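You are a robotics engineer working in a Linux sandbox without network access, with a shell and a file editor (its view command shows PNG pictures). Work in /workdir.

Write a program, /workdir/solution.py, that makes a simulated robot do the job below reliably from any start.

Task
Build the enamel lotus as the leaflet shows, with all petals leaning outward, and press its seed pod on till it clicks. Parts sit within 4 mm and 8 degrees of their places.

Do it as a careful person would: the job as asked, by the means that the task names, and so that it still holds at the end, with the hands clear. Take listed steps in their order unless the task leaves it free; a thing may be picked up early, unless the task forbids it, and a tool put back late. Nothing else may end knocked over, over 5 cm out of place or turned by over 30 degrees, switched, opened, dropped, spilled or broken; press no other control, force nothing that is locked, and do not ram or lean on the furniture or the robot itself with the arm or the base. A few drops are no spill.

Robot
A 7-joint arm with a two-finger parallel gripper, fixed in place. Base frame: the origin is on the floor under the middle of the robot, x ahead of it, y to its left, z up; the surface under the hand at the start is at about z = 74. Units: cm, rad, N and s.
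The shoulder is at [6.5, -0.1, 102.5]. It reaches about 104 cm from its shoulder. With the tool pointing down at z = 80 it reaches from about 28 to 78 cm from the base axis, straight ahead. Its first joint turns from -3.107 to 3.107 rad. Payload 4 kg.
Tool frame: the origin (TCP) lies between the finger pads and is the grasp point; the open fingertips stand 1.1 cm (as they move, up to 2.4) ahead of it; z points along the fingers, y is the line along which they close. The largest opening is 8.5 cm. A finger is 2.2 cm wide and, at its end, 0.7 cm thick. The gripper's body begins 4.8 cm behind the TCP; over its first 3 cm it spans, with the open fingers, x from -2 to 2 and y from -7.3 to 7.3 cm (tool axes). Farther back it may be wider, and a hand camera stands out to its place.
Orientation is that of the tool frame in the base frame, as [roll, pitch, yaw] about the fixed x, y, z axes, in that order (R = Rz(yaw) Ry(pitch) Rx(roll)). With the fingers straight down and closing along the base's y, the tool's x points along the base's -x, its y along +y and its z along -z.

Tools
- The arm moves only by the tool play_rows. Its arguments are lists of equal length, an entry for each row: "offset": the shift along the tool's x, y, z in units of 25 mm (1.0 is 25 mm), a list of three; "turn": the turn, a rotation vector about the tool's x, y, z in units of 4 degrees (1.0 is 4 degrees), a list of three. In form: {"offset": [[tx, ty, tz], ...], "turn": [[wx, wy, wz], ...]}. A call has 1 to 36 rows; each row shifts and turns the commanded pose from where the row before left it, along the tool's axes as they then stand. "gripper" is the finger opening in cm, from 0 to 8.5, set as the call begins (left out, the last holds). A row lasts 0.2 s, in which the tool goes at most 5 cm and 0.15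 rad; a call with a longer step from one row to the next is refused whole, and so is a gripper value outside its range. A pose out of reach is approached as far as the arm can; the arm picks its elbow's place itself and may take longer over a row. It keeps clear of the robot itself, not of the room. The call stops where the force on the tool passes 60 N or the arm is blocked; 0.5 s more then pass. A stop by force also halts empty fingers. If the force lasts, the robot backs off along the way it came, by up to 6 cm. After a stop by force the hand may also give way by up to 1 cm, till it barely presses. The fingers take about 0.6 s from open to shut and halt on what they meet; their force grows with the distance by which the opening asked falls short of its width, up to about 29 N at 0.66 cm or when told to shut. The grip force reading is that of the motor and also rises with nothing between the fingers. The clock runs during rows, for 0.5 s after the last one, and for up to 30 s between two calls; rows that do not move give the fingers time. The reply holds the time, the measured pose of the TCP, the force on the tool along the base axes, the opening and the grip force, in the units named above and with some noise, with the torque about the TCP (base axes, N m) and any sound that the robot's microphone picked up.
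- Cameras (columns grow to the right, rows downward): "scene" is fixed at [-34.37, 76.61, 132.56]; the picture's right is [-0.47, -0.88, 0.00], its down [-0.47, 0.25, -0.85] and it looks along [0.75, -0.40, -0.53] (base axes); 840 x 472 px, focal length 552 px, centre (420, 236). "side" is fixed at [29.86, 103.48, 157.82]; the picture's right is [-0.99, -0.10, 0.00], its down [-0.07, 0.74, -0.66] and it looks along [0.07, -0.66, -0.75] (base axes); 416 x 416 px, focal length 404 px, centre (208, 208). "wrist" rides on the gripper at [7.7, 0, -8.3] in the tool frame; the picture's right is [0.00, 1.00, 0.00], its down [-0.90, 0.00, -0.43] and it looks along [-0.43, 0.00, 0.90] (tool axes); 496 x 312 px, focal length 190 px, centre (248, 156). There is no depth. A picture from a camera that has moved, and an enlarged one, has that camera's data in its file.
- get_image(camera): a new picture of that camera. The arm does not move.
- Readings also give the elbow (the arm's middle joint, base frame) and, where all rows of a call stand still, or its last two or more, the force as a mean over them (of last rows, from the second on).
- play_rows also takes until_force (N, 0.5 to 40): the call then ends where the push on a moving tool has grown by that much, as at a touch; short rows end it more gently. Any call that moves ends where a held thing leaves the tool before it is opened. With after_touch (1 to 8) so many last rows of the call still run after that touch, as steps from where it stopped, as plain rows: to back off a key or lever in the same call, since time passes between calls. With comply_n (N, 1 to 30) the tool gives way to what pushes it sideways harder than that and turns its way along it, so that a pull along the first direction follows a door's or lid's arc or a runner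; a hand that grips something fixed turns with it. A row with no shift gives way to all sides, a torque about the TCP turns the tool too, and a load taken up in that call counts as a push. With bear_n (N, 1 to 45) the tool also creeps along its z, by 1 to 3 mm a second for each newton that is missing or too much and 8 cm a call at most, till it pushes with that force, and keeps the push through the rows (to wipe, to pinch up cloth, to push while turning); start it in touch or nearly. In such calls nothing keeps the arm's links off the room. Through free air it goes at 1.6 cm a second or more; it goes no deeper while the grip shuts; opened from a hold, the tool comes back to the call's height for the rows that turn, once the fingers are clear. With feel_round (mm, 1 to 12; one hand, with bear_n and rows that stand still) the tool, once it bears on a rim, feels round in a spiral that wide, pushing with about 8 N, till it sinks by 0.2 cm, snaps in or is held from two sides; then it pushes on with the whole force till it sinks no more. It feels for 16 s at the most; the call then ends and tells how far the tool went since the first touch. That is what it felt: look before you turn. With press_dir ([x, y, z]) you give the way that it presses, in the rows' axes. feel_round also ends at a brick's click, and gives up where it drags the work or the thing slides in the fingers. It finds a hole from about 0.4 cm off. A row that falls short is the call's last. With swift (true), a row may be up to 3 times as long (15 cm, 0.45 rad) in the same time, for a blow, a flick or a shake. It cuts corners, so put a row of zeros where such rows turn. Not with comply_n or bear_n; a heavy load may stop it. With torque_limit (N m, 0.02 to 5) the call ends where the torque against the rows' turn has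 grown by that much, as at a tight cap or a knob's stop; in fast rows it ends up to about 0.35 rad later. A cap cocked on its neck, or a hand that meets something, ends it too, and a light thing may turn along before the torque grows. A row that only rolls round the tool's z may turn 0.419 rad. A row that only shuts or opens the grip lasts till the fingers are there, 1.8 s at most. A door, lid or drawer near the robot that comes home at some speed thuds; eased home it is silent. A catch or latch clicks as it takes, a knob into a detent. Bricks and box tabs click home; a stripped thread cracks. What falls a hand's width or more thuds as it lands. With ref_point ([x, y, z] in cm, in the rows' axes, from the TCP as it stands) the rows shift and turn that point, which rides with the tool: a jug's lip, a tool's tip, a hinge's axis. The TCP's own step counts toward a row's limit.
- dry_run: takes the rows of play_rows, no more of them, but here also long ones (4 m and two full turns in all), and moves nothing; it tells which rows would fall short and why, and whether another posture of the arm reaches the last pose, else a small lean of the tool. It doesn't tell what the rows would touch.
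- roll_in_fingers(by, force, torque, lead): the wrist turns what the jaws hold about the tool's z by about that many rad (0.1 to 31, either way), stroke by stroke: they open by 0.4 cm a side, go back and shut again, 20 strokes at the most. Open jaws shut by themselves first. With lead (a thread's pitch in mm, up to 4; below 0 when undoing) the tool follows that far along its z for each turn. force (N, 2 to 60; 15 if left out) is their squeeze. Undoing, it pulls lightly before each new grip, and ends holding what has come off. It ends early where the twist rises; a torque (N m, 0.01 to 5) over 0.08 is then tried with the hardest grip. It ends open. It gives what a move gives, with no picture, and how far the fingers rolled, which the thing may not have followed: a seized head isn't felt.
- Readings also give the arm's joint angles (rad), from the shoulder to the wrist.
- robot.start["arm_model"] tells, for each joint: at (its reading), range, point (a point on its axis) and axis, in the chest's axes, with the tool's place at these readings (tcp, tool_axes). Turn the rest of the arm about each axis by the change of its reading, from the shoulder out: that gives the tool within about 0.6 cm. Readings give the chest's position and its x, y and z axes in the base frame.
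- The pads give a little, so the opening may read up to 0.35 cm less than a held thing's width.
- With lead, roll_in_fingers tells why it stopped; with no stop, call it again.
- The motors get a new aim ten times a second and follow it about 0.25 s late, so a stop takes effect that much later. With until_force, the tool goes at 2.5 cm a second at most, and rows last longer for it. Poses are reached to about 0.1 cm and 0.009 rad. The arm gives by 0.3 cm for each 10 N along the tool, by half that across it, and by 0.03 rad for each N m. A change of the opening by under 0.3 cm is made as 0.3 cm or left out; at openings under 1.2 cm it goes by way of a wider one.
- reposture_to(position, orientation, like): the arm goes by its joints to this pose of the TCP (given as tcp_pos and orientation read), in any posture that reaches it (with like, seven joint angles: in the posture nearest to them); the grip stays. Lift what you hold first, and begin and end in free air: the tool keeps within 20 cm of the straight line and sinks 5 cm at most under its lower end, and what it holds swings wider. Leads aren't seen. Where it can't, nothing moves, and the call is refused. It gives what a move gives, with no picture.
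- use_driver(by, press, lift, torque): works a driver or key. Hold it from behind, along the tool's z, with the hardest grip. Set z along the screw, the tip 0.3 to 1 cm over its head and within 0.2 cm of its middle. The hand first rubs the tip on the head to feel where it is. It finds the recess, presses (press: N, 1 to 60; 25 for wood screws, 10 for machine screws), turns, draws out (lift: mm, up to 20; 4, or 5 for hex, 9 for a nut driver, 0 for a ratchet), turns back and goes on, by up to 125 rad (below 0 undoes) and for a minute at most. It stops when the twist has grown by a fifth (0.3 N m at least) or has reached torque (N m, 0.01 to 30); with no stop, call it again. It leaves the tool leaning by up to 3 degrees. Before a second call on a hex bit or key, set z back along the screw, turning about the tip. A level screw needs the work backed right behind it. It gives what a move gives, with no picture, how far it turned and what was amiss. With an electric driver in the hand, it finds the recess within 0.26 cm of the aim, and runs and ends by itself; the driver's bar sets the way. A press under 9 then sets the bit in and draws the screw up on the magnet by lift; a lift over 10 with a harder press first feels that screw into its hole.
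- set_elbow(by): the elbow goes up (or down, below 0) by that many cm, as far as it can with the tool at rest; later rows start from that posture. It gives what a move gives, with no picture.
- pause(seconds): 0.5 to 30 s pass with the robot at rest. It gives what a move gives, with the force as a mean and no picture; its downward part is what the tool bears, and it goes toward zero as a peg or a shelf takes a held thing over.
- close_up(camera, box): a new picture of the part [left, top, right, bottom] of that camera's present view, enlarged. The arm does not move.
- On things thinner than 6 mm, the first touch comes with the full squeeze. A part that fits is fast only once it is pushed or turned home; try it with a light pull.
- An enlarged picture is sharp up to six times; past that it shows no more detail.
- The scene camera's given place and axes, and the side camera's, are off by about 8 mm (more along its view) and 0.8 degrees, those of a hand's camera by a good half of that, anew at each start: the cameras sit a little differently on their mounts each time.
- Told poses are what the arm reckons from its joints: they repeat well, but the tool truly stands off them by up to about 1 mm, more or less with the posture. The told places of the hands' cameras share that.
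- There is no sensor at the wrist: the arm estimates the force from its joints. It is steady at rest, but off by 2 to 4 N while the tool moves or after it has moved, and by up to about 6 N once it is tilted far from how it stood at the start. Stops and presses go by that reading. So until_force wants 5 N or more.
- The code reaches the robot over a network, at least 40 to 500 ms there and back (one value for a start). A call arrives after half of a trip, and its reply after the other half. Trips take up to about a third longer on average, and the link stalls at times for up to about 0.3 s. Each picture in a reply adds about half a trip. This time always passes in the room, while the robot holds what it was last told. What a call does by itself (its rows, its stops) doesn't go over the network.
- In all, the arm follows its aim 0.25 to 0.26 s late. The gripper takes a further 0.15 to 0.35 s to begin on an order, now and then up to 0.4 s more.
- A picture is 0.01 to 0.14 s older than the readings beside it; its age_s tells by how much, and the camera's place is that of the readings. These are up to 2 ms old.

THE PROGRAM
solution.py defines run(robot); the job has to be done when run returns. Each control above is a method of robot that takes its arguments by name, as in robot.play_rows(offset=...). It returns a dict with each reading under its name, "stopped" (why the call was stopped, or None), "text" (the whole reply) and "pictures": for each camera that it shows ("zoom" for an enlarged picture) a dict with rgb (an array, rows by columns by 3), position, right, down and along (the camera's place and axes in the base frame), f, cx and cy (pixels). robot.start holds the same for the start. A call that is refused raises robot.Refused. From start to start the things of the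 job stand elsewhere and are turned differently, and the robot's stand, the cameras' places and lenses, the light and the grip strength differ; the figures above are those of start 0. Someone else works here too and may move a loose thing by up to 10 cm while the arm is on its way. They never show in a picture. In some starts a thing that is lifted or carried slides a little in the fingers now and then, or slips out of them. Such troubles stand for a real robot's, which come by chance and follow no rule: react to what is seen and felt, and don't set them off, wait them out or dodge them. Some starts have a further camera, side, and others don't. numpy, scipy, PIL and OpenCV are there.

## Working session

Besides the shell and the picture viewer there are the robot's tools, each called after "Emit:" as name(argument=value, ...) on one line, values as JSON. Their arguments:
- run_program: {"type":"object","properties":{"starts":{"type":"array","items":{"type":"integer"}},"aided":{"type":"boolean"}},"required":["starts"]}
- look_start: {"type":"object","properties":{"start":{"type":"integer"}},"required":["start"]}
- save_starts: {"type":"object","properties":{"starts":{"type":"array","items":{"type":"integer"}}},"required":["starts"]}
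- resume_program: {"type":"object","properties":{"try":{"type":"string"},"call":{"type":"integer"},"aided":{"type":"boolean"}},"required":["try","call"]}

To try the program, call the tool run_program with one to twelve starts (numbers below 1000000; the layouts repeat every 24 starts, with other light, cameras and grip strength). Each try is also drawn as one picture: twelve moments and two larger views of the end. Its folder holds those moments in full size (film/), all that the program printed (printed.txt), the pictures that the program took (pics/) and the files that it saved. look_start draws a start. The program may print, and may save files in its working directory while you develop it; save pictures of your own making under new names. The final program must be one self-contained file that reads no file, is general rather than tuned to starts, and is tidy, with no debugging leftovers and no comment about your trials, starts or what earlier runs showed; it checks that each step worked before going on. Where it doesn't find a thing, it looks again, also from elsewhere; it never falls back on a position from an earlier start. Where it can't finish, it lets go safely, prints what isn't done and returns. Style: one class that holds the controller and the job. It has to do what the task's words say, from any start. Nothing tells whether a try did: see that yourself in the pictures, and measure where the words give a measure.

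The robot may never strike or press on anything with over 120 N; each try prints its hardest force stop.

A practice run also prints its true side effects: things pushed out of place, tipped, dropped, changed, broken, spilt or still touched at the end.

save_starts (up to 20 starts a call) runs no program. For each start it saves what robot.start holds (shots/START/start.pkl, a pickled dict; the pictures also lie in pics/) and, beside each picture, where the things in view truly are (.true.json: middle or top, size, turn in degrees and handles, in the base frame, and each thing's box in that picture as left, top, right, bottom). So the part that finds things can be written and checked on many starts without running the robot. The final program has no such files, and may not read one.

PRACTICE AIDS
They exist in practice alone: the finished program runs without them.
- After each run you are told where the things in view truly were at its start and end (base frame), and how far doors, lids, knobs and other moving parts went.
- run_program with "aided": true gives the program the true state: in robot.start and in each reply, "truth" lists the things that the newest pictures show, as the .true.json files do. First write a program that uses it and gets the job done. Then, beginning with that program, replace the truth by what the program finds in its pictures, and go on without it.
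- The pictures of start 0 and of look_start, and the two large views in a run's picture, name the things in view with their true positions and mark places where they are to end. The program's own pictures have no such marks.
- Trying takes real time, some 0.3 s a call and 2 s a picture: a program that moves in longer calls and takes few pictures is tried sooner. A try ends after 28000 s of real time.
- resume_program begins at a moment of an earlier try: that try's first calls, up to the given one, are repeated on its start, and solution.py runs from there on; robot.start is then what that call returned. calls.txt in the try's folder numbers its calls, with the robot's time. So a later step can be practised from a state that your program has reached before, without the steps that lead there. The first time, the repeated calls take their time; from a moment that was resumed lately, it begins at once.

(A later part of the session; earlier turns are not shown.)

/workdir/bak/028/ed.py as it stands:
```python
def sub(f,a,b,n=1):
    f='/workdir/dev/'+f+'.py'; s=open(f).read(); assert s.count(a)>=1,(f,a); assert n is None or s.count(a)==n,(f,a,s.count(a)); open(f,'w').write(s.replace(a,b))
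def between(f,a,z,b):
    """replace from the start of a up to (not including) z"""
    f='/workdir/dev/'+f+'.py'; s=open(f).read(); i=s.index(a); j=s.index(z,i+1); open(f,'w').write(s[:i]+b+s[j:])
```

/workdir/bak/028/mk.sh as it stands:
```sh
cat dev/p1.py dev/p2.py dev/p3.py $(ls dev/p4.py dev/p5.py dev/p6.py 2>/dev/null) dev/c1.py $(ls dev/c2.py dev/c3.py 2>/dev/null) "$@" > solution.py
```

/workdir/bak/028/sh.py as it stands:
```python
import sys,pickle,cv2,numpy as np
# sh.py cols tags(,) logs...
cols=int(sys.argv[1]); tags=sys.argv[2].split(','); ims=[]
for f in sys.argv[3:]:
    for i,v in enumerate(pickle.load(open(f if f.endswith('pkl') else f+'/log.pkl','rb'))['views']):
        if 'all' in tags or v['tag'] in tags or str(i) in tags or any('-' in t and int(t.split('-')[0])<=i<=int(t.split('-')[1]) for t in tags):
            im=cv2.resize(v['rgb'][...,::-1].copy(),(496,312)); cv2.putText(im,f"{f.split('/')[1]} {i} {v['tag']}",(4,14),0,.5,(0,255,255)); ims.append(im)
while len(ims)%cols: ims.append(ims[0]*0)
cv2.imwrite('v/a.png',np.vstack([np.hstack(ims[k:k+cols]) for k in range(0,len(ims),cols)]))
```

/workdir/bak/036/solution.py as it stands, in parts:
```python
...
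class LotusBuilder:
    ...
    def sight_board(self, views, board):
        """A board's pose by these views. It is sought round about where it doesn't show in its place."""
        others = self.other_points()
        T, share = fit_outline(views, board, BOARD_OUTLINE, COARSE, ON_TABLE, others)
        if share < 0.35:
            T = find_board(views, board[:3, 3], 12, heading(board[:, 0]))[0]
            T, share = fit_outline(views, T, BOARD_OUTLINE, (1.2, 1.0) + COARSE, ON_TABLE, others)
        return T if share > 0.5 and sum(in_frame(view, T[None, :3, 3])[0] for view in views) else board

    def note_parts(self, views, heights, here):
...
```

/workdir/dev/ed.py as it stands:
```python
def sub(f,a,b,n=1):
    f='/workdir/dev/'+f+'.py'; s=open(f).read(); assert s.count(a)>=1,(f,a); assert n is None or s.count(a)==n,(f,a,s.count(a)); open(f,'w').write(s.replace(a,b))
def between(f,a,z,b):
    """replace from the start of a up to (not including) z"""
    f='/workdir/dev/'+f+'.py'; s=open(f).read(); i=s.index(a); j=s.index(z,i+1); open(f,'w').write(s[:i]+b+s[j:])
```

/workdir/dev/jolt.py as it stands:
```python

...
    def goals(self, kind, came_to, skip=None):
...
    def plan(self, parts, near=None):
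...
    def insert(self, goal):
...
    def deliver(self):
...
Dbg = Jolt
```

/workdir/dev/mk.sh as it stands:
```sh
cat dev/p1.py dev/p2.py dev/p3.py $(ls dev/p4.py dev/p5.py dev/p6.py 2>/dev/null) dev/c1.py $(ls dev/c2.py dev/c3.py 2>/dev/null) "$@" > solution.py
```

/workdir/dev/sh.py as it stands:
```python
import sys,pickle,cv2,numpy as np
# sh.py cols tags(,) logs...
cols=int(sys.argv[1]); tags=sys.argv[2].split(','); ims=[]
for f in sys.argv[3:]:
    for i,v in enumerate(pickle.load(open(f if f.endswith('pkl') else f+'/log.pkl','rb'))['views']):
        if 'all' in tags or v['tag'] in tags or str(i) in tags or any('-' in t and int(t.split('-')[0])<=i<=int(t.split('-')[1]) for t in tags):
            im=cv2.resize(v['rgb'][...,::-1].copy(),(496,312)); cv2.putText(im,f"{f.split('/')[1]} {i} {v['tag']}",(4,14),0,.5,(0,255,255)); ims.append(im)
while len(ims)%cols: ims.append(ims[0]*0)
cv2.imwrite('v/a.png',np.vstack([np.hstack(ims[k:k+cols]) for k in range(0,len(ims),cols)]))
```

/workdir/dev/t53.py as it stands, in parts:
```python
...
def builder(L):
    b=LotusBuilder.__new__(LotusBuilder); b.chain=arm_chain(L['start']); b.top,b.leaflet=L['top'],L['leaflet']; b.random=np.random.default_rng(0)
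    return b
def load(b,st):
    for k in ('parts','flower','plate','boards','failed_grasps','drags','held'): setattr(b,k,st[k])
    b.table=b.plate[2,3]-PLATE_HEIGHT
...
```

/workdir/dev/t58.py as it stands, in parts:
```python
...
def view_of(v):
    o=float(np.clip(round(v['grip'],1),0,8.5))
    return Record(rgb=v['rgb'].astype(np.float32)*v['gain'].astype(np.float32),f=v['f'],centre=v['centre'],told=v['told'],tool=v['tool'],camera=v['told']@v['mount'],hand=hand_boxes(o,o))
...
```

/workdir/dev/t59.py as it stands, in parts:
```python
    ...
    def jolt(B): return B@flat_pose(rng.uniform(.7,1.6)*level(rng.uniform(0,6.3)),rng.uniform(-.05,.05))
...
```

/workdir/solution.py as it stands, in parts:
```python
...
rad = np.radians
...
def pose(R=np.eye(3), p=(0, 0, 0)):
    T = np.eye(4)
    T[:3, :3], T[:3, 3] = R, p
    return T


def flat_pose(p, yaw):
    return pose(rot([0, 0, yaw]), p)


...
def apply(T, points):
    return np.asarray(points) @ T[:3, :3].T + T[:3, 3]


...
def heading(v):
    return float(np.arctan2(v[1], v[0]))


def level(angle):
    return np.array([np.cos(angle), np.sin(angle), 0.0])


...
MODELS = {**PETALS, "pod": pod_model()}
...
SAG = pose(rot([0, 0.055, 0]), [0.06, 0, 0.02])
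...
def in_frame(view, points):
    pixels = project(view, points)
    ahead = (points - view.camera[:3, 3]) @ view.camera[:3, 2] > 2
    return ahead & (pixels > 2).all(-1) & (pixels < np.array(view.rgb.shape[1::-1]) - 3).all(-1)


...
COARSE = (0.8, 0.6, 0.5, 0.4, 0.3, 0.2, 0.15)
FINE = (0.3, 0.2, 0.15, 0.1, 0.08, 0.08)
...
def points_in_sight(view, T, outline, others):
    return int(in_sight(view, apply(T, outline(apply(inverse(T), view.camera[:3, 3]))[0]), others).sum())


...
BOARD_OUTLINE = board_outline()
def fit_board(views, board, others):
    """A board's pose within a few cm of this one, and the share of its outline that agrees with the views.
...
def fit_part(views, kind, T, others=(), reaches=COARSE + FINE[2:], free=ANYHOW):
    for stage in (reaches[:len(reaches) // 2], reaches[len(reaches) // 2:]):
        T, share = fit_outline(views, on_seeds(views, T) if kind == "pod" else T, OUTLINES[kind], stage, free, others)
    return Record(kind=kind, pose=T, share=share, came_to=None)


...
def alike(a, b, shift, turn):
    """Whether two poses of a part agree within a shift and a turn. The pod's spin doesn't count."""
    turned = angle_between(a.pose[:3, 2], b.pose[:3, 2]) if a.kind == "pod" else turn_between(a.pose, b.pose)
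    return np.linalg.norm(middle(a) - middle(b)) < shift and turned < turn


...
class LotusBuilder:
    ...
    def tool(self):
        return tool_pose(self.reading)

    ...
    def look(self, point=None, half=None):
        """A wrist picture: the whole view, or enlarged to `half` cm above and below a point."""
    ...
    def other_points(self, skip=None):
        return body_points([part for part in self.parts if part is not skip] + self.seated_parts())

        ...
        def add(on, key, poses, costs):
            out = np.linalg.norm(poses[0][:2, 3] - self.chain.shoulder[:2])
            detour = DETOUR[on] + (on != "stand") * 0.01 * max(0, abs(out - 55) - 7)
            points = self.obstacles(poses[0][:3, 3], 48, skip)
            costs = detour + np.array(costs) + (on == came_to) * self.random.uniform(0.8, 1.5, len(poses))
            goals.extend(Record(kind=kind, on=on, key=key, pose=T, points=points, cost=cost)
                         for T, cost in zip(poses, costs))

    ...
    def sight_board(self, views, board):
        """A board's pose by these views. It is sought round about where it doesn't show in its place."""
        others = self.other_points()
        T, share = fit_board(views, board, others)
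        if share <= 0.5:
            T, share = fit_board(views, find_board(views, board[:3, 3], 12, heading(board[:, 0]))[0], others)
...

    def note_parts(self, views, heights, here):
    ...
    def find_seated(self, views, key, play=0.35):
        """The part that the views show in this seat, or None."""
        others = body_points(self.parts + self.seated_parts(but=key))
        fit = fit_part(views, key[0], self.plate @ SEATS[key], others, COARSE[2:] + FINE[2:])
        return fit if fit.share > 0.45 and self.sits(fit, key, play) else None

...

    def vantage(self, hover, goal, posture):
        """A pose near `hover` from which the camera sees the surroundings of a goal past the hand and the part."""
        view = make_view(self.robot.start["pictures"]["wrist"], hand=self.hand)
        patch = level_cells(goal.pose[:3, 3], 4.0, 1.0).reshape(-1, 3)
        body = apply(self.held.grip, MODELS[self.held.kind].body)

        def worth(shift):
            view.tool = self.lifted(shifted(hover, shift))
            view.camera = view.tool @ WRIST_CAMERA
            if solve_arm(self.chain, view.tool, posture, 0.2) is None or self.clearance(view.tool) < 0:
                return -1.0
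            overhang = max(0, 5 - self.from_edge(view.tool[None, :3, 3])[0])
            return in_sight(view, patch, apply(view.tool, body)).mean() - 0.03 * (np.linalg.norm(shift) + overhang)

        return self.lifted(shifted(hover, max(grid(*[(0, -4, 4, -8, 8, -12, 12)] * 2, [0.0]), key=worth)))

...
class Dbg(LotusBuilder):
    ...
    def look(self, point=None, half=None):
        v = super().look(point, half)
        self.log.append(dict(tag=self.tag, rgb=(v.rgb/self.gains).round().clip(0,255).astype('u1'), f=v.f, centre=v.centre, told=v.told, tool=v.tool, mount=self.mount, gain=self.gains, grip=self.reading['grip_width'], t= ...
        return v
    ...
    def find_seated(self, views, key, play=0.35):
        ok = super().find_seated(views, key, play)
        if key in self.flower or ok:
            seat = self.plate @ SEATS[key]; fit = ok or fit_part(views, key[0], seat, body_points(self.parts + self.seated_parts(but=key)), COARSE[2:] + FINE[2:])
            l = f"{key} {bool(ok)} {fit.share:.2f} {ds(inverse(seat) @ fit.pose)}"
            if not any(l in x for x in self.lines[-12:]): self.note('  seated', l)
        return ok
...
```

```bash
cd /workdir && python3 - <<'E'
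exec(open('dev/ed.py').read())
sub('c3','''        return T if share > 0.5 and sum(in_frame(view, T[None, :3, 3])[0] for view in views) else board
''','''        well_seen = (any(in_frame(view, T[None, :3, 3])[0] for view in views)
                     or sum(points_in_sight(view, T, BOARD_OUTLINE, others) for view in views) > 150)
        return T if share > 0.5 and well_seen else board
''')
open('dev/jolt.py','w').write('''
class Jolt(Dbg):
    maxset = 20; n = 0
    def next_kind(self): return 'small' if sum(k[0] == 'small' for k in self.flower) < 5 and self.n < 3 else None
    def goals(self, kind, came_to, skip=None):
        return [g for g in super().goals(kind, came_to, skip) if g.on != 'stand']
    def plan(self, parts, near=None):
        return super().plan([p for p in parts if p.came_to != 'rack'] or parts, near)
    def insert(self, goal):
        super().insert(goal); self.n += 1; self.fresh = True
    def deliver(self):
        if getattr(self, 'fresh', True):
            self.fresh = False; d = (1.1, -2.0, 4.5)[self.n]; self.short.append('JOLT%.1f' % d)
            self.boards = [B @ flat_pose((d, 0.2 * d, 0), 0.04) for B in self.boards]
        super().deliver()
    def finish(self): pass
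Dbg = Jolt
''')
E
sh dev/mk.sh; diff bak/036/solution.py solution.py; sh dev/mk.sh dev/dbg.py dev/jolt.py; python3 -c "import solution"
```

```text
842a843,860
> def fit_board(views, board, others):
>     """A board's pose within a few cm of this one, and the share of its outline that agrees with the views.
> 
>     Its long edges also agree with a pose that is off along them, so a middling fit is tried from other starts too.
>     """
>     def attempt(start, reaches):
>         T, share = fit_outline(views, start, BOARD_OUTLINE, reaches + FINE[3:], ON_TABLE, others)
>         return Record(pose=T, share=share,
>                       agreeing=share * sum(points_in_sight(view, T, BOARD_OUTLINE, others) for view in views))
> 
>     best = attempt(board, COARSE[1:])
>     if best.share < 0.75:
>         starts = [board @ pose(p=length * level(side)) for length in (0.9, 2.2) for side in rad([0, 90, 180, 270])]
>         rival = max((attempt(start, (1.2,) + COARSE) for start in starts), key=lambda fit: fit.agreeing)
>         best = rival if rival.agreeing > 1.15 * best.agreeing + 5 else best
>     return best.pose, best.share
> 
> 
1140c1158
<         self.plate = self.leaflet = self.top = self.held = None
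---
>         self.plate = self.leaflet = self.top = self.held = self.doubted_board = None
1563c1581
<                         add("rack", k, [T], [0])
---
>                         add("rack", k, [T], [0.4 * (k == self.doubted_board)])
1724,1728c1742,1747
<         T, share = fit_outline(views, board, BOARD_OUTLINE, COARSE, ON_TABLE, others)
<         if share < 0.35:
<             T = find_board(views, board[:3, 3], 12, heading(board[:, 0]))[0]
<             T, share = fit_outline(views, T, BOARD_OUTLINE, (1.2, 1.0) + COARSE, ON_TABLE, others)
<         return T if share > 0.5 and sum(in_frame(view, T[None, :3, 3])[0] for view in views) else board
---
>         T, share = fit_board(views, board, others)
>         if share <= 0.5:
>             T, share = fit_board(views, find_board(views, board[:3, 3], 12, heading(board[:, 0]))[0], others)
>         well_seen = (any(in_frame(view, T[None, :3, 3])[0] for view in views)
>                      or sum(points_in_sight(view, T, BOARD_OUTLINE, others) for view in views) > 150)
>         return T if share > 0.5 and well_seen else board
1920a1940,1941
>         if self.doubted_board is not None:
>             self.examine(self.boards[self.doubted_board][:3, 3], 17)
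2035a2057
>         self.doubted_board = None
2070,2071c2092
<             board = self.boards[goal.key]
<             T, share = fit_outline([view], board, BOARD_OUTLINE, COARSE[1:] + FINE[2:], ON_TABLE, hidden)
---
>             board, self.doubted_board = self.boards[goal.key], goal.key
2073a2095
>             T, share = fit_board([view], board, hidden)
```

Emit:
run_program(starts=[121,111])

```text
start 121: the program ran to its end; ended at 396 s after 196 calls; force stops 0; side effects: none; picture: runs/037_start121/film.png
truly, at the start (base frame, cm): lotus stand middle [50.4, 27.8, 78.5], turned 94.0 degrees; large petal middle [12.7, 57.5, 74.3], turned -148.0 degrees; large petal middle [25.7, 48.9, 76.1], turned 108.0 degrees; large petal middle [42.3, 60.0, 74.8], turned 101.0 degrees; large petal middle [20.9, 67.2, 74.7], turned 106.0 degrees; large petal middle [35.2, 48.5, 75.0], turned 144.0 degrees; small petal middle [57.0, 14.4, 75.3], turned -85.0 degrees; small petal middle [70.7, 27.6, 75.3], turned 123.0 degrees; small petal middle [64.4, 4.8, 75.8], turned 74.0 degrees; small petal middle [73.7, 9.7, 76.0], turned -72.0 degrees; small petal middle [79.0, 19.1, 75.3], turned -138.0 degrees; seed pod middle [84.3, 11.3, 76.4], turned -60.0 degrees; small petal board middle [71.7, 13.9, 75.2], turned -52.0 degrees
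truly, at the end (base frame, cm): lotus stand middle [50.4, 27.8, 78.5], turned 94.0 degrees; large petal middle [12.7, 57.5, 74.3], turned -148.0 degrees; large petal middle [25.7, 48.9, 76.0], turned 107.0 degrees; large petal middle [42.3, 60.0, 74.8], turned 101.0 degrees; large petal middle [20.9, 67.2, 74.7], turned 106.0 degrees; large petal middle [35.2, 48.5, 75.0], turned 144.0 degrees; small petal middle [57.0, 14.5, 75.3], turned -85.0 degrees; small petal middle [17.4, 54.2, 79.1], turned 52.0 degrees; small petal middle [64.4, 4.8, 75.8], turned 73.0 degrees; small petal middle [23.6, 62.0, 79.1], turned 52.0 degrees; small petal middle [34.7, 57.5, 75.4], turned 53.0 degrees; seed pod middle [84.3, 11.2, 76.4], turned -60.0 degrees; large petal board middle [28.7, 54.6, 75.2], turned -38.0 degrees; lotus leaflet middle [73.6, 55.6, 87.3], turned -43.0 degrees
e e JOLT1.1 sR JOLT-2.0 sR DRAG e JOLT4.5 sR flower 0 real 298

start 111: the program ran to its end; ended at 351 s after 173 calls; force stops 0; side effects: none; picture: runs/037_start111/film.png
truly, at the start (base frame, cm): lotus stand middle [29.8, 38.3, 78.5], turned 151.0 degrees; large petal middle [5.3, 58.9, 74.7], turned -76.0 degrees; large petal middle [16.9, 59.7, 76.1], turned -135.0 degrees; large petal middle [16.4, 51.2, 76.2], turned 56.0 degrees; large petal middle [34.8, 63.5, 75.0], turned 117.0 degrees; large petal middle [19.1, 79.4, 75.0], turned -112.0 degrees; small petal middle [60.9, 6.5, 75.8], turned 48.0 degrees; small petal middle [79.1, 19.1, 75.3], turned 141.0 degrees; small petal middle [61.7, 34.2, 75.3], turned -143.0 degrees; small petal middle [68.4, 30.9, 75.4], turned 56.0 degrees; small petal middle [50.0, 15.1, 74.8], turned -5.0 degrees;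 seed pod middle [66.5, 24.5, 76.4], turned 114.0 degrees; small petal board middle [63.0, 20.5, 75.2], turned -46.0 degrees
truly, at the end (base frame, cm): lotus stand middle [29.8, 38.3, 78.5], turned 151.0 degrees; large petal middle [5.3, 58.8, 74.7], turned -76.0 degrees; large petal middle [16.9, 59.7, 76.1], turned -135.0 degrees; large petal middle [16.4, 51.2, 76.2], turned 56.0 degrees; large petal middle [34.8, 63.5, 75.0], turned 117.0 degrees; large petal middle [19.1, 79.4, 75.0], turned -112.0 degrees; small petal middle [63.8, 9.2, 79.1], turned 44.0 degrees; small petal middle [79.1, 19.0, 75.3], turned 141.0 degrees; small petal middle [57.8, 15.4, 79.1], turned 44.0 degrees; small petal middle [8.4, 63.9, 79.1], turned 44.0 degrees; small petal middle [50.0, 15.0, 74.8], turned -5.0 degrees; seed pod middle [66.5, 24.5, 76.4], turned 114.0 degrees; large petal board middle [19.7, 62.9, 75.2], turned -46.0 degrees
e e JOLT1.1 sR JOLT-2.0 sR JOLT4.5 sR flower 0 real 266
```

```bash
cd /workdir && sh dev/mk.sh; tail -14 runs/037_start121/notes.txt | cut -c1-140; grep " goal " runs/037_start111/notes.txt; N=$(python3 -c "
import pickle;print(len(pickle.load(open('runs/037_start121/log.pkl','rb'))['views']))"); python3 dev/sh.py 3 $((N-5)),$((N-3)),$((N-1)) runs/037_start121
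```

```text
355 v40   play {'until_force': 8} stop: None F [-0.7, -2.4, 1.1] w 5.08 z 77.48
357 v40   play {'gripper': 0.0} stop: None F [1.4, -1.2, 0.8] w 4.16 z 77.53
361 v41   held n1 1.00 tab moved [-0.17 -0.    0.03] turn [-0.9 -0.3  0.4] vs rough [0.04 0.   0.01]
361 v41   route 2 edge 27 top 95 clear 0.1
374 v42   held n2 0.99 tab moved [ 0.01  0.   -0.  ] turn [-0.   0.1 -0. ] vs rough [0.03 0.   0.01]
374 v43   goal [-0.89  1.38] 2.3
374 v43   route 1 edge 26 top 87 clear 1.0
376 v43 insert small rack 0 [31.99 53.74 76.49] [ 0.   0.  51.8] tilt 59
379 v44   held n3 0.99 tab moved [-0. -0.  0.] turn [-0. -0.  0.] vs rough [0.02 0.   0.  ]
382 v45   held n4 0.99 tab moved [-0. -0. -0.] turn [0. 0. 0.] vs rough [0.03 0.   0.01]
382 v45   slot [0. 0.]
387 v45   play {'until_force': 6} stop: None F [0.8, -2.1, 2.4] w 4.16 z 81.6
388 v46   push 0.8 res [-0.02  0.03] reached 0.81
391 v47   push 1.35 res None reached 1.32
193 v23   goal [-0.27  1.48] 2.4
260 v31   goal [ 0.06 -1.68] 2.1
327 v39   goal [0.4  4.62] 6.9
```

View /workdir/v/a.png

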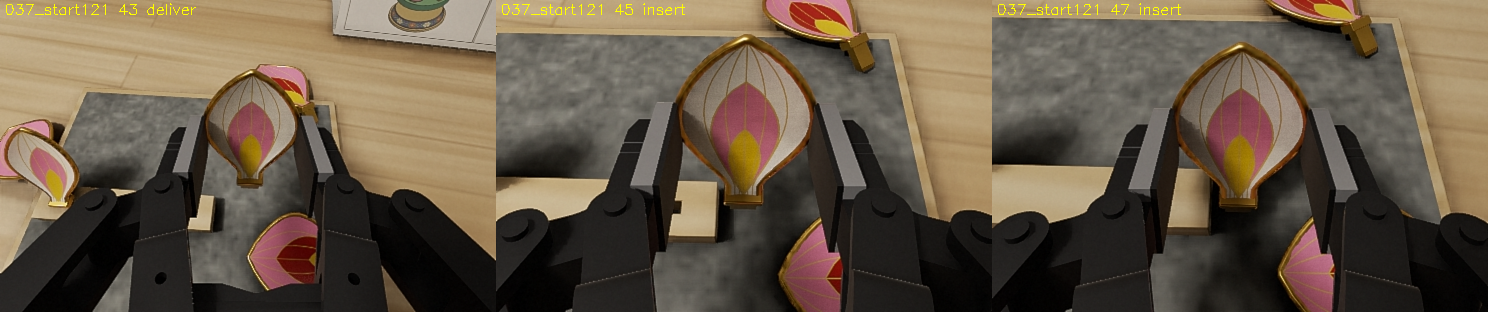

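```bash
cd /workdir && python3 - <<'E'
exec(open('dev/ed.py').read())
sub('p4','''        starts = [board @ pose(p=length * level(side)) for length in (0.9, 2.2) for side in rad([0, 90, 180, 270])]
''','''        starts = [board @ pose(p=length * level(side))
                  for length, side in product((0.9, 2.2, 4.2), rad([0, 90, 180, 270]))]
''')
between('c3','''        self.doubted_board = None
        if goal.on == "rack":''','    def vantage(','''        self.note_placed(goal)

    def note_placed(self, goal):
        """Looks whether the part just let go stands in its place. If not, the stand or the board is in doubt."""
        view = self.look(apply(goal.pose, MODELS[goal.kind].middle), 6.5)
        self.doubted_board = None
        if goal.on == "stand":
            self.flower.add(goal.key)
            self.flower_in_doubt = not self.find_seated([view], goal.key, 0.6) or self.next_kind() != goal.kind
            return
        part = Record(kind=goal.kind, pose=goal.pose @ SAG, came_to="rack")
        fit = fit_part([view], part.kind, part.pose, self.other_points(), COARSE[2:] + FINE[2:])
        if fit.share < 0.45 or not alike(fit, part, 1.2, 0.25):
            self.doubted_board = goal.key
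        self.parts.append(part)

''')
E
sh dev/mk.sh; python3 -c "import solution"; awk 'length>120' solution.py | wc -l; grep -n "def deliver" -A50 solution.py | tail -30
python3 - <<'E'
import sys; sys.path.insert(0,'dev')
from t58 import *
L=pickle.load(open('runs/037_start121/log.pkl','rb')); b=builder(L); st=L['states'][-1]; load(b,st); view=view_of(L['views'][43])
hidden=np.vstack([b.other_points(),apply(view.tool@b.held.grip,MODELS[b.held.kind].body)])
T,s=fit_board([view],b.boards[0],hidden); print(b.boards[0][:2,3],T[:2,3],np.degrees(heading(T[:,0])),s)
E
OMP_NUM_THREADS=1 OPENBLAS_NUM_THREADS=1 timeout 500 python3 dev/t58.py; mkdir -p bak/038 && cp solution.py dev/p?.py dev/c?.py bak/038/; grep -c "Dbg\|pickle\|open(" solution.py
```

```text
0
2047-        self.travel(self.vantage(hover, goal, placing.posture), placing.posture)
2048-        self.check_held()
2049-        if not alike(planned, Record(kind=held.kind, pose=held.grip), 1.0, 0.25):
2050-            raise RuntimeError("the part has slid in the fingers")
2051-        self.sight_goal(goal)
2052-        self.travel(self.lifted(self.holding_at(goal, 5)), placing.posture)
2053-        if held.kind == "pod":
2054-            self.press_on(goal)
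2055-        else:
2056-            self.insert(goal)
2057-        self.let_go(self.reading["grip_width"] + RELEASE_GAP + 0.1)
2058-        self.note_placed(goal)
2059-
2060-    def note_placed(self, goal):
2061-        """Looks whether the part just let go stands in its place. If not, the stand or the board is in doubt."""
2062-        view = self.look(apply(goal.pose, MODELS[goal.kind].middle), 6.5)
2063-        self.doubted_board = None
2064-        if goal.on == "stand":
2065-            self.flower.add(goal.key)
2066-            self.flower_in_doubt = not self.find_seated([view], goal.key, 0.6) or self.next_kind() != goal.kind
2067-            return
2068-        part = Record(kind=goal.kind, pose=goal.pose @ SAG, came_to="rack")
2069-        fit = fit_part([view], part.kind, part.pose, self.other_points(), COARSE[2:] + FINE[2:])
2070-        if fit.share < 0.45 or not alike(fit, part, 1.2, 0.25):
2071-            self.doubted_board = goal.key
2072-        self.parts.append(part)
2073-
2074-    def vantage(self, hover, goal, posture):
2075-        """A pose near `hover` from which the camera sees the surroundings of a goal past the hand and the part."""
2076-        view = make_view(self.robot.start["pictures"]["wrist"], hand=self.hand)
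[32.75 52.44] [28.59 54.49] -38.23976811900112 0.7142857142857143
goal 114 same [0.   0.   0.02 0.03] share [0.43 0.56 0.78] jolted ok 0.9912280701754386 wrong accepted 0.0 old ok 0.2982456140350877
exam 93 same [0.01 0.02 0.04 0.04] share [1. 1. 1.] jolted ok 1.0 wrong accepted 0.0 old ok 1.0
0
```

Emit:
run_program(starts=[141,142,143,144,145,146,147,148,149,150,151,152])

```text
start 141: the program ran to its end; ended at 1605 s after 902 calls; force stops 0; side effects: none; picture: runs/038_start141/film.png
truly, at the start (base frame, cm): lotus stand middle [41.3, 24.7, 78.5], turned -87.0 degrees; large petal middle [26.5, 53.6, 75.0], turned 146.0 degrees; large petal middle [20.7, 61.9, 76.0], turned 18.0 degrees; large petal middle [21.8, 48.5, 78.4], turned 52.0 degrees; large petal middle [28.8, 67.6, 74.7], turned 35.0 degrees; large petal middle [7.9, 61.9, 75.0], turned -80.0 degrees; small petal middle [59.6, 2.6, 75.8], turned 31.0 degrees; small petal middle [49.9, 10.4, 74.8], turned 17.0 degrees; small petal middle [69.3, -1.6, 75.0], turned -115.0 degrees; small petal middle [67.9, 27.1, 75.4], turned 46.0 degrees; small petal middle [75.9, 17.2, 75.4], turned -58.0 degrees; seed pod middle [74.1, 2.6, 76.1], turned -9.0 degrees; small petal board middle [66.0, 12.6, 75.2], turned -50.0 degrees
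truly, at the end (base frame, cm): lotus stand middle [41.3, 24.7, 78.5], turned -88.0 degrees; large petal middle [34.2, 24.3, 83.7], turned -178.0 degrees; large petal middle [47.3, 20.7, 83.7], turned -34.0 degrees; large petal middle [47.0, 29.1, 83.7], turned 38.0 degrees; large petal middle [38.9, 31.4, 83.7], turned 110.0 degrees; large petal middle [39.4, 17.8, 83.7], turned -106.0 degrees; small petal middle [45.3, 24.8, 84.4], turned 2.0 degrees; small petal middle [42.7, 21.0, 84.4], turned -70.0 degrees; small petal middle [38.1, 26.8, 84.4], turned 146.0 degrees; small petal middle [42.4, 28.4, 84.4], turned 74.0 degrees; small petal middle [38.3, 22.2, 84.4], turned -142.0 degrees; seed pod middle [41.3, 24.7, 84.1], turned 53.0 degrees; small petal board middle [66.0, 12.6, 75.2], turned -50.0 degrees
Setback: the fingers did not close on the small petal.
The lotus is built and its pod has clicked.

start 142: the program ran to its end; ended at 1860 s after 891 calls; force stops 0; side effects: none; picture: runs/038_start142/film.png
truly, at the start (base frame, cm): lotus stand middle [30.4, 35.4, 78.5], turned 89.0 degrees; large petal middle [6.1, 59.3, 74.7], turned -82.0 degrees; large petal middle [26.2, 56.3, 75.0], turned 118.0 degrees; large petal middle [18.0, 47.9, 74.7], turned -85.0 degrees; large petal middle [33.7, 67.9, 75.0], turned 172.0 degrees; large petal middle [28.0, 73.3, 74.9], turned 128.0 degrees; small petal middle [67.3, 22.7, 75.4], turned -154.0 degrees; small petal middle [74.3, 23.3, 74.9], turned -97.0 degrees; small petal middle [45.5, 20.3, 74.7], turned 78.0 degrees; small petal middle [61.2, 8.6, 75.3], turned -97.0 degrees; small petal middle [65.3, 13.6, 75.4], turned -131.0 degrees; seed pod middle [61.0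, 34.1, 76.4], turned -147.0 degrees; large petal board middle [20.2, 64.0, 75.2], turned -45.0 degrees
truly, at the end (base frame, cm): lotus stand middle [30.4, 35.4, 78.5], turned 89.0 degrees; large petal middle [32.5, 28.6, 83.7], turned -73.0 degrees; large petal middle [24.7, 39.7, 83.7], turned 143.0 degrees; large petal middle [37.5, 35.3, 83.7], turned -1.0 degrees; large petal middle [24.6, 31.3, 83.7], turned -145.0 degrees; large petal middle [32.7, 42.2, 83.7], turned 71.0 degrees; small petal middle [33.6, 33.1, 84.4], turned -37.0 degrees; small petal middle [29.2, 31.7, 84.4], turned -109.0 degrees; small petal middle [26.5, 35.5, 84.4], turned 179.0 degrees; small petal middle [33.6, 37.6, 84.4], turned 35.0 degrees; small petal middle [29.3, 39.2, 84.4], turned 107.0 degrees; seed pod middle [30.4, 35.4, 84.1], turned 179.0 degrees; small petal board middle [60.1, 22.0, 75.2], turned -59.0 degrees; lotus leaflet middle [64.1, 56.6, 87.3], turned -45.0 degrees
The lotus is built and its pod has clicked.

start 143: the program ran to its end; ended at 1757 s after 906 calls; force stops 0; side effects: none; picture: runs/038_start143/film.png
truly, at the start (base frame, cm): lotus stand middle [24.5, 35.8, 78.5], turned 141.0 degrees; large petal middle [4.3, 64.5, 74.8], turned -146.0 degrees; large petal middle [23.9, 57.1, 75.2], turned 178.0 degrees; large petal middle [19.0, 46.7, 76.4], turned -135.0 degrees; large petal middle [15.1, 52.3, 76.3], turned -138.0 degrees; large petal middle [24.2, 70.6, 74.5], turned -74.0 degrees; small petal middle [57.6, 25.4, 75.3], turned -42.0 degrees; small petal middle [76.6, 14.1, 75.4], turned 70.0 degrees; small petal middle [71.9, 6.0, 75.2], turned 126.0 degrees; small petal middle [59.5, 32.5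, 74.6], turned 12.0 degrees; small petal middle [41.4, 11.2, 74.5], turned -171.0 degrees; seed pod middle [70.2, 17.3, 76.4], turned -70.0 degrees; small petal board middle [62.5, 14.9, 75.2], turned -40.0 degrees
truly, at the end (base frame, cm): lotus stand middle [24.5, 35.8, 78.5], turned 141.0 degrees; large petal middle [17.7, 33.9, 83.7], turned -165.0 degrees; large petal middle [20.6, 41.8, 83.7], turned 123.0 degrees; large petal middle [31.2, 33.3, 83.7], turned -21.0 degrees; large petal middle [29.0, 41.4, 83.7], turned 51.0 degrees; large petal middle [24.2, 28.7, 83.7], turned -93.0 degrees; small petal middle [28.3, 36.8, 84.4], turned 15.0 degrees; small petal middle [26.7, 32.5, 84.4], turned -57.0 degrees; small petal middle [20.9, 37.2, 84.4], turned 159.0 degrees; small petal middle [24.8, 39.7, 84.4], turned 87.0 degrees; small petal middle [22.1, 32.8, 84.4], turned -129.0 degrees; seed pod middle [24.5, 35.8, 84.1], turned 51.0 degrees
The lotus is built and its pod has clicked.

start 144: the program ran to its end; ended at 2075 s after 1074 calls; force stops 0; side effects: none; picture: runs/038_start144/film.png
truly, at the start (base frame, cm): lotus stand middle [38.8, 32.6, 78.5], turned 101.0 degrees; large petal middle [11.4, 58.5, 74.8], turned -51.0 degrees; large petal middle [33.6, 54.7, 75.2], turned 83.0 degrees; large petal middle [24.3, 48.7, 76.0], turned 20.0 degrees; large petal middle [21.9, 68.0, 75.0], turned -135.0 degrees; large petal middle [27.6, 73.0, 74.5], turned -126.0 degrees; small petal middle [60.0, 13.7, 79.1], turned 46.0 degrees; small petal middle [55.2, 11.5, 75.8], turned 15.0 degrees; small petal middle [64.3, 1.0, 74.7], turned 89.0 degrees; small petal middle [59.5, 7.9, 75.6], turned 11.0 degrees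; small petal middle [87.0, 9.1, 74.5], turned -133.0 degrees; seed pod middle [73.4, 21.4, 76.4], turned -140.0 degrees; large petal board middle [26.6, 56.8, 75.2], turned -60.0 degrees
truly, at the end (base frame, cm): lotus stand middle [38.8, 32.6, 78.5], turned 101.0 degrees; large petal middle [32.4, 35.6, 83.7], turned 155.0 degrees; large petal middle [34.0, 27.3, 83.7], turned -133.0 degrees; large petal middle [45.8, 34.0, 83.7], turned 11.0 degrees; large petal middle [39.6, 39.7, 83.7], turned 83.0 degrees; large petal middle [42.3, 26.4, 83.7], turned -61.0 degrees; small petal middle [36.9, 36.0, 84.4], turned 119.0 degrees; small petal middle [42.4, 30.9, 84.4], turned -25.0 degrees; small petal middle [41.5, 35.5, 84.4], turned 47.0 degrees; small petal middle [35.0, 31.8, 84.4], turned -169.0 degrees; small petal middle [38.4, 28.7, 84.4], turned -97.0 degrees; seed pod middle [38.8, 32.6, 84.1], turned -34.0 degrees; small petal board middle [71.3, 13.1, 75.2], turned -44.0 degrees; lotus leaflet middle [75.5, 48.3, 87.3], turned -54.0 degrees
Setback: no way to a pose: it found no way there; nothing moved.
Setback: no way to a pose: it found no way there; nothing moved.
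Setback: the part seems to have turned in the fingers.
The lotus is built and its pod has clicked.

start 145: the program ran to its end; ended at 1632 s after 896 calls; force stops 0; side effects: none; picture: runs/038_start145/film.png
truly, at the start (base frame, cm): lotus stand middle [50.4, 27.8, 78.5], turned 94.0 degrees; large petal middle [12.7, 57.5, 74.3], turned -148.0 degrees; large petal middle [25.7, 48.9, 76.1], turned 108.0 degrees; large petal middle [42.3, 60.0, 74.8], turned 101.0 degrees; large petal middle [20.9, 67.2, 74.7], turned 106.0 degrees; large petal middle [35.2, 48.5, 75.0], turned 144.0 degrees; small petal middle [57.0, 14.4, 75.3], turned -85.0 degrees; small petal middle [70.7, 27.6, 75.3], turned 123.0 degrees; small petal middle [64.4, 4.8, 75.8], turned 74.0 degrees; small petal middle [73.7, 9.7, 76.0], turned -72.0 degrees; small petal middle [79.0, 19.1, 75.3], turned -138.0 degrees; seed pod middle [84.3, 11.3, 76.4], turned -60.0 degrees; large petal board middle [28.7, 54.6, 75.2], turned -38.0 degrees
truly, at the end (base frame, cm): lotus stand middle [50.3, 27.7, 78.5], turned 95.0 degrees; large petal middle [53.1, 21.2, 83.7], turned -67.0 degrees; large petal middle [44.2, 31.4, 83.7], turned 149.0 degrees; large petal middle [44.9, 23.0, 83.7], turned -139.0 degrees; large petal middle [51.9, 34.7, 83.7], turned 77.0 degrees; large petal middle [57.4, 28.4, 83.7], turned 5.0 degrees; small petal middle [53.7, 25.7, 84.4], turned -31.0 degrees; small petal middle [53.3, 30.3, 84.4], turned 41.0 degrees; small petal middle [48.7, 31.3, 84.4], turned 113.0 degrees; small petal middle [46.4, 27.3, 84.4], turned -175.0 degrees; small petal middle [49.5, 23.9, 84.4], turned -103.0 degrees; seed pod middle [50.3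, 27.7, 84.1], turned 4.0 degrees; small petal board middle [71.7, 13.9, 75.2], turned -52.0 degrees
The lotus is built and its pod has clicked.

start 146: the program ran to its end; ended at 2282 s after 1049 calls; force stops 0; side effects: none; picture: runs/038_start146/film.png
truly, at the start (base frame, cm): lotus stand middle [35.3, 37.4, 78.5], turned 26.0 degrees; large petal middle [7.7, 61.5, 75.0], turned -117.0 degrees; large petal middle [19.5, 45.2, 74.6], turned 139.0 degrees; large petal middle [27.0, 62.2, 76.4], turned -150.0 degrees; large petal middle [20.5, 72.9, 75.0], turned 7.0 degrees; large petal middle [32.1, 56.1, 75.2], turned 72.0 degrees; small petal middle [57.9, 12.5, 76.4], turned 87.0 degrees; small petal middle [59.2, 4.2, 74.5], turned -54.0 degrees; small petal middle [70.8, 5.7, 76.1], turned 21.0 degrees; small petal middle [71.0, 28.0, 75.4], turned 8.0 degrees; small petal middle [74.9, 20.6, 75.4], turned 108.0 degrees; seed pod middle [85.9, 17.4, 75.8], turned 116.0 degrees
truly, at the end (base frame, cm): lotus stand middle [35.3, 37.4, 78.5], turned 26.0 degrees; large petal middle [29.0, 40.7, 83.7], turned 152.0 degrees; large petal middle [30.2, 32.4, 83.7], turned -136.0 degrees; large petal middle [36.6, 44.4, 83.7], turned 80.0 degrees; large petal middle [42.4, 38.4, 83.7], turned 8.0 degrees; large petal middle [38.5, 31.0, 83.7], turned -64.0 degrees; small petal middle [38.8, 35.5, 84.4], turned -28.0 degrees; small petal middle [31.4, 36.9, 84.4], turned -172.0 degrees; small petal middle [33.6, 40.9, 84.4], turned 116.0 degrees; small petal middle [34.6, 33.5, 84.4], turned -100.0 degrees; small petal middle [38.1, 40.1, 84.4], turned 44.0 degrees; seed pod middle [35.3, 37.4, 84.1], turned 8.0 degrees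; small petal board middle [70.2, 14.6, 75.2], turned -46.0 degrees
Setback: no way to a pose: it found no way there; nothing moved.
Setback: the held thing left the tool.
Setback: the held thing left the tool.
Setback: the held thing left the tool.
Setback: the fingers did not close on the small petal.
Setback: stopped in row 2: the held thing left the tool.
The lotus is built and its pod has clicked.

start 147: the program ran to its end; ended at 2247 s after 1107 calls; force stops 0; side effects: none; picture: runs/038_start147/film.png
truly, at the start (base frame, cm): lotus stand middle [42.1, 26.5, 78.5], turned 57.0 degrees; large petal middle [34.5, 54.8, 75.0], turned -122.0 degrees; large petal middle [21.8, 65.5, 75.2], turned -30.0 degrees; large petal middle [24.9, 43.5, 75.2], turned -165.0 degrees; large petal middle [8.3, 54.9, 75.2], turned -55.0 degrees; large petal middle [29.5, 60.5, 74.7], turned 54.0 degrees; small petal middle [64.6, 28.7, 75.2], turned -34.0 degrees; small petal middle [62.4, 22.0, 76.2], turned 164.0 degrees; small petal middle [49.2, 10.0, 74.6], turned -28.0 degrees; small petal middle [77.9, 16.5, 74.5], turned -37.0 degrees; small petal middle [66.4, 17.7, 76.1], turned 27.0 degrees; seed pod middle [68.7, 3.6, 76.4], turned -18.0 degrees; large petal board middle [19.1, 52.5, 75.2], turned -40.0 degrees
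truly, at the end (base frame, cm): lotus stand middle [42.1, 26.5, 78.5], turned 57.0 degrees; large petal middle [48.1, 22.7, 83.7], turned -33.0 degrees; large petal middle [35.0, 26.1, 83.7], turned -177.0 degrees; large petal middle [47.6, 31.1, 83.7], turned 39.0 degrees; large petal middle [40.3, 19.6, 83.7], turned -105.0 degrees; large petal middle [39.5, 33.2, 83.7], turned 111.0 degrees; small petal middle [38.8, 28.6, 84.4], turned 147.0 degrees; small petal middle [43.6, 22.9, 84.4], turned -69.0 degrees; small petal middle [39.1, 24.0, 84.4], turned -141.0 degrees; small petal middle [46.0, 26.7, 84.4], turned 3.0 degrees; small petal middle [43.1, 30.3, 84.4], turned 75.0 degrees; seed pod middle [42.1, 26.5, 84.1], turned -20.0 degrees; small petal board middle [63.8, 12.9, 75.2], turned -57.0 degrees
The lotus is built and its pod has clicked.

start 148: the program ran to its end; ended at 1805 s after 965 calls; force stops 0; side effects: none; picture: runs/038_start148/film.png
truly, at the start (base frame, cm): lotus stand middle [52.9, 6.4, 78.5], turned 67.0 degrees; large petal middle [44.3, 50.2, 74.7], turned 62.0 degrees; large petal middle [58.7, 28.0, 75.2], turned 4.0 degrees; large petal middle [63.7, 45.5, 75.0], turned -164.0 degrees; large petal middle [66.1, 27.7, 74.7], turned 19.0 degrees; large petal middle [63.9, 35.9, 75.2], turned -61.0 degrees; small petal middle [63.1, -23.0, 75.4], turned 7.0 degrees; small petal middle [61.9, -37.8, 75.3], turned 118.0 degrees; small petal middle [50.4, -39.1, 75.3], turned -54.0 degrees; small petal middle [67.5, -29.7, 74.9], turned -87.0 degrees; small petal middle [43.0, -17.1, 75.3], turned -110.0 degrees; seed pod middle [63.9, -6.8, 75.5], turned -98.0 degrees; large petal board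 middle [53.0, 35.8, 75.2], turned -94.0 degrees
truly, at the end (base frame, cm): lotus stand middle [52.9, 6.3, 78.5], turned 67.0 degrees; large petal middle [59.4, 3.5, 83.7], turned -23.0 degrees; large petal middle [45.9, 4.7, 83.7], turned -167.0 degrees; large petal middle [57.5, 11.7, 83.7], turned 49.0 degrees; large petal middle [52.3, -0.8, 83.7], turned -95.0 degrees; large petal middle [49.2, 12.5, 83.7], turned 121.0 degrees; small petal middle [53.2, 10.3, 84.4], turned 85.0 degrees; small petal middle [50.3, 3.4, 84.4], turned -131.0 degrees; small petal middle [56.7, 7.2, 84.4], turned 13.0 degrees; small petal middle [49.3, 7.8, 84.4], turned 157.0 degrees; small petal middle [54.9, 3.0, 84.4], turned -59.0 degrees; seed pod middle [52.9, 6.3, 84.1], turned -131.0 degrees; small petal board middle [54.5, -27.0, 75.2], turned -90.0 degrees; lotus leaflet middle [87.5, -0.3, 87.3], turned -104.0 degrees
The lotus is built and its pod has clicked.

start 149: the program ran to its end; ended at 2441 s after 1124 calls; force stops 0; side effects: none; picture: runs/038_start149/film.png
truly, at the start (base frame, cm): lotus stand middle [34.0, 25.0, 78.5], turned -1.0 degrees; large petal middle [6.3, 52.1, 74.4], turned -70.0 degrees; large petal middle [31.2, 48.6, 75.0], turned 140.0 degrees; large petal middle [19.1, 42.8, 75.6], turned -90.0 degrees; large petal middle [21.0, 67.4, 75.2], turned -133.0 degrees; large petal middle [32.9, 63.3, 74.7], turned -2.0 degrees; small petal middle [63.4, 23.4, 75.3], turned -144.0 degrees; small petal middle [52.1, 6.9, 76.0], turned 94.0 degrees; small petal middle [71.0, -7.0, 74.5], turned 60.0 degrees; small petal middle [75.5, 13.5, 75.3], turned -105.0 degrees; small petal middle [54.8, 2.0,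 75.0], turned -10.0 degrees; seed pod middle [73.1, 2.6, 76.4], turned 95.0 degrees; large petal board middle [22.9, 54.6, 75.2], turned -44.0 degrees; lotus leaflet middle [66.3, 48.1, 87.3], turned -37.0 degrees
truly, at the end (base frame, cm): lotus stand middle [34.0, 25.0, 78.5], turned -1.0 degrees; large petal middle [38.4, 30.6, 83.7], turned 53.0 degrees; large petal middle [27.2, 22.9, 83.7], turned -163.0 degrees; large petal middle [40.8, 22.6, 83.7], turned -19.0 degrees; large petal middle [30.0, 30.9, 83.7], turned 125.0 degrees; large petal middle [33.9, 17.8, 83.7], turned -91.0 degrees; small petal middle [37.8, 26.1, 84.4], turned 17.0 degrees; small petal middle [31.7, 21.9, 84.4], turned -127.0 degrees; small petal middle [36.3, 21.7, 84.4], turned -55.0 degrees; small petal middle [34.2, 28.9, 84.4], turned 89.0 degrees; small petal middle [30.4, 26.3, 84.4], turned 161.0 degrees; seed pod middle [34.0, 25.0, 84.1], turned -127.0 degrees; small petal board middle [66.1, 9.1, 75.2], turned -42.0 degrees
Setback: the held thing left the tool.
Setback: the held thing left the tool.
Setback: the held thing left the tool.
Setback: the part has left the fingers.
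Setback: the held thing left the tool.
The lotus is built and its pod has clicked.

start 150: the program ran to its end; ended at 1805 s after 896 calls; force stops 0; side effects: none; picture: runs/038_start150/film.png
truly, at the start (base frame, cm): lotus stand middle [29.0, 44.4, 78.5], turned 4.0 degrees; large petal middle [3.1, 60.6, 76.0], turned 82.0 degrees; large petal middle [6.3, 81.1, 74.7], turned 29.0 degrees; large petal middle [10.9, 69.0, 75.3], turned 162.0 degrees; large petal middle [23.8, 69.3, 74.7], turned 12.0 degrees; large petal middle [14.1, 75.1, 75.0], turned -178.0 degrees; small petal middle [55.8, 23.5, 75.4], turned -120.0 degrees; small petal middle [47.2, 11.5, 74.6], turned -7.0 degrees; small petal middle [58.5, 32.2, 75.4], turned 32.0 degrees; small petal middle [66.8, 25.6, 74.6], turned -163.0 degrees; small petal middle [51.4, 40.2, 75.4], turned 163.0 degrees; seed pod middle [52.9, 33.9, 76.4], turned -80.0 degrees; small petal board middle [50.1, 26.7, 75.2], turned -40.0 degrees; lotus leaflet middle [51.2, 65.6, 87.3], turned -44.0 degrees
truly, at the end (base frame, cm): lotus stand middle [28.9, 44.4, 78.5], turned 3.0 degrees; large petal middle [35.8, 42.6, 83.7], turned -15.0 degrees; large petal middle [22.3, 41.9, 83.7], turned -159.0 degrees; large petal middle [32.7, 50.5, 83.7], turned 57.0 degrees; large petal middle [24.4, 49.9, 83.7], turned 129.0 degrees; large petal middle [29.3, 37.3, 83.7], turned -87.0 degrees; small petal middle [31.4, 41.4, 84.4], turned -51.0 degrees; small petal middle [25.1, 45.4, 84.4], turned 165.0 degrees; small petal middle [26.8, 41.1, 84.4], turned -123.0 degrees; small petal middle [32.6, 45.9, 84.4], turned 21.0 degrees; small petal middle [28.7, 48.4, 84.4], turned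 93.0 degrees; seed pod middle [28.9, 44.4, 84.1], turned -48.0 degrees; small petal board middle [50.1, 26.7, 75.2], turned -40.0 degrees; lotus leaflet middle [51.2, 65.6, 87.3], turned -44.0 degrees
Setback: the held thing left the tool.
The lotus is built and its pod has clicked.

start 151: the program ran to its end; ended at 1679 s after 951 calls; force stops 0; side effects: none; picture: runs/038_start151/film.png
truly, at the start (base frame, cm): lotus stand middle [35.6, 36.3, 78.5], turned -104.0 degrees; large petal middle [26.2, 70.9, 74.7], turned 14.0 degrees; large petal middle [33.6, 58.3, 75.0], turned 102.0 degrees; large petal middle [20.2, 55.3, 75.2], turned -10.0 degrees; large petal middle [8.7, 63.8, 74.8], turned -170.0 degrees; large petal middle [4.6, 54.2, 74.4], turned -46.0 degrees; small petal middle [61.9, -6.3, 74.5], turned -158.0 degrees; small petal middle [60.2, 0.8, 75.4], turned 153.0 degrees; small petal middle [70.6, 23.0, 75.3], turned 164.0 degrees; small petal middle [61.3, 26.8, 75.0], turned -105.0 degrees; small petal middle [70.0, 4.2, 75.3], turned 139.0 degrees; seed pod middle [76.3, 12.3, 76.4], turned 149.0 degrees
truly, at the end (base frame, cm): lotus stand middle [35.6, 36.3, 78.5], turned -104.0 degrees; large petal middle [28.7, 38.0, 83.7], turned 166.0 degrees; large petal middle [42.3, 38.9, 83.7], turned 22.0 degrees; large petal middle [40.2, 30.8, 83.7], turned -50.0 degrees; large petal middle [35.1, 43.4, 83.7], turned 94.0 degrees; large petal middle [31.8, 30.2, 83.7], turned -122.0 degrees; small petal middle [39.4, 35.3, 84.4], turned -14.0 degrees; small petal middle [32.0, 34.8, 84.4], turned -158.0 degrees; small petal middle [33.1, 39.2, 84.4], turned 130.0 degrees; small petal middle [37.7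, 39.6, 84.4], turned 58.0 degrees; small petal middle [35.9, 32.3, 84.4], turned -86.0 degrees; seed pod middle [35.6, 36.3, 84.1], turned 97.0 degrees; lotus leaflet middle [68.8, 50.6, 87.3], turned -52.0 degrees; small petal board middle [64.7, 12.4, 75.2], turned -45.0 degrees
The lotus is built and its pod has clicked.

start 152: the program ran to its end; ended at 1904 s after 873 calls; force stops 0; side effects: none; picture: runs/038_start152/film.png
truly, at the start (base frame, cm): lotus stand middle [47.2, 14.1, 78.5], turned 94.0 degrees; large petal middle [71.1, 47.5, 75.2], turned 91.0 degrees; large petal middle [61.2, 33.8, 75.0], turned 85.0 degrees; large petal middle [59.6, 52.7, 76.5], turned -32.0 degrees; large petal middle [45.8, 44.2, 74.7], turned -159.0 degrees; large petal middle [46.3, 33.3, 74.4], turned 98.0 degrees; small petal middle [68.4, -33.8, 74.6], turned 44.0 degrees; small petal middle [68.4, -21.4, 75.4], turned -94.0 degrees; small petal middle [72.0, -16.8, 74.6], turned 117.0 degrees; small petal middle [63.7, -12.8, 76.1], turned 14.0 degrees; small petal middle [46.4, -31.4, 75.1], turned 114.0 degrees; seed pod middle [52.1, -22.4, 76.4], turned 115.0 degrees; small petal board middle [58.2, -19.0, 75.2], turned -96.0 degrees
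truly, at the end (base frame, cm): lotus stand middle [47.2, 14.1, 78.5], turned 94.0 degrees; large petal middle [49.9, 7.5, 83.7], turned -68.0 degrees; large petal middle [41.2, 17.9, 83.7], turned 148.0 degrees; large petal middle [54.3, 14.6, 83.7], turned 4.0 degrees; large petal middle [49.0, 21.0, 83.7], turned 76.0 degrees; large petal middle [41.7, 9.5, 83.7], turned -140.0 degrees; small petal middle [43.3, 13.9, 84.4], turned -176.0 degrees; small petal middle [45.8, 17.7, 84.4], turned 112.0 degrees; small petal middle [50.2, 16.6, 84.4], turned 40.0 degrees; small petal middle [46.3, 10.3, 84.4], turned -104.0 degrees; small petal middle [50.5, 12.0, 84.4], turned -32.0 degrees; seed pod middle [47.2, 14.1, 84.1], turned 64.0 degrees; small petal board middle [58.2, -19.0, 75.2], turned -96.0 degrees; lotus leaflet middle [86.3, 11.7, 87.3], turned -85.0 degrees
Setback: stopped in row 1: the held thing left the tool.
The lotus is built and its pod has clicked.
```

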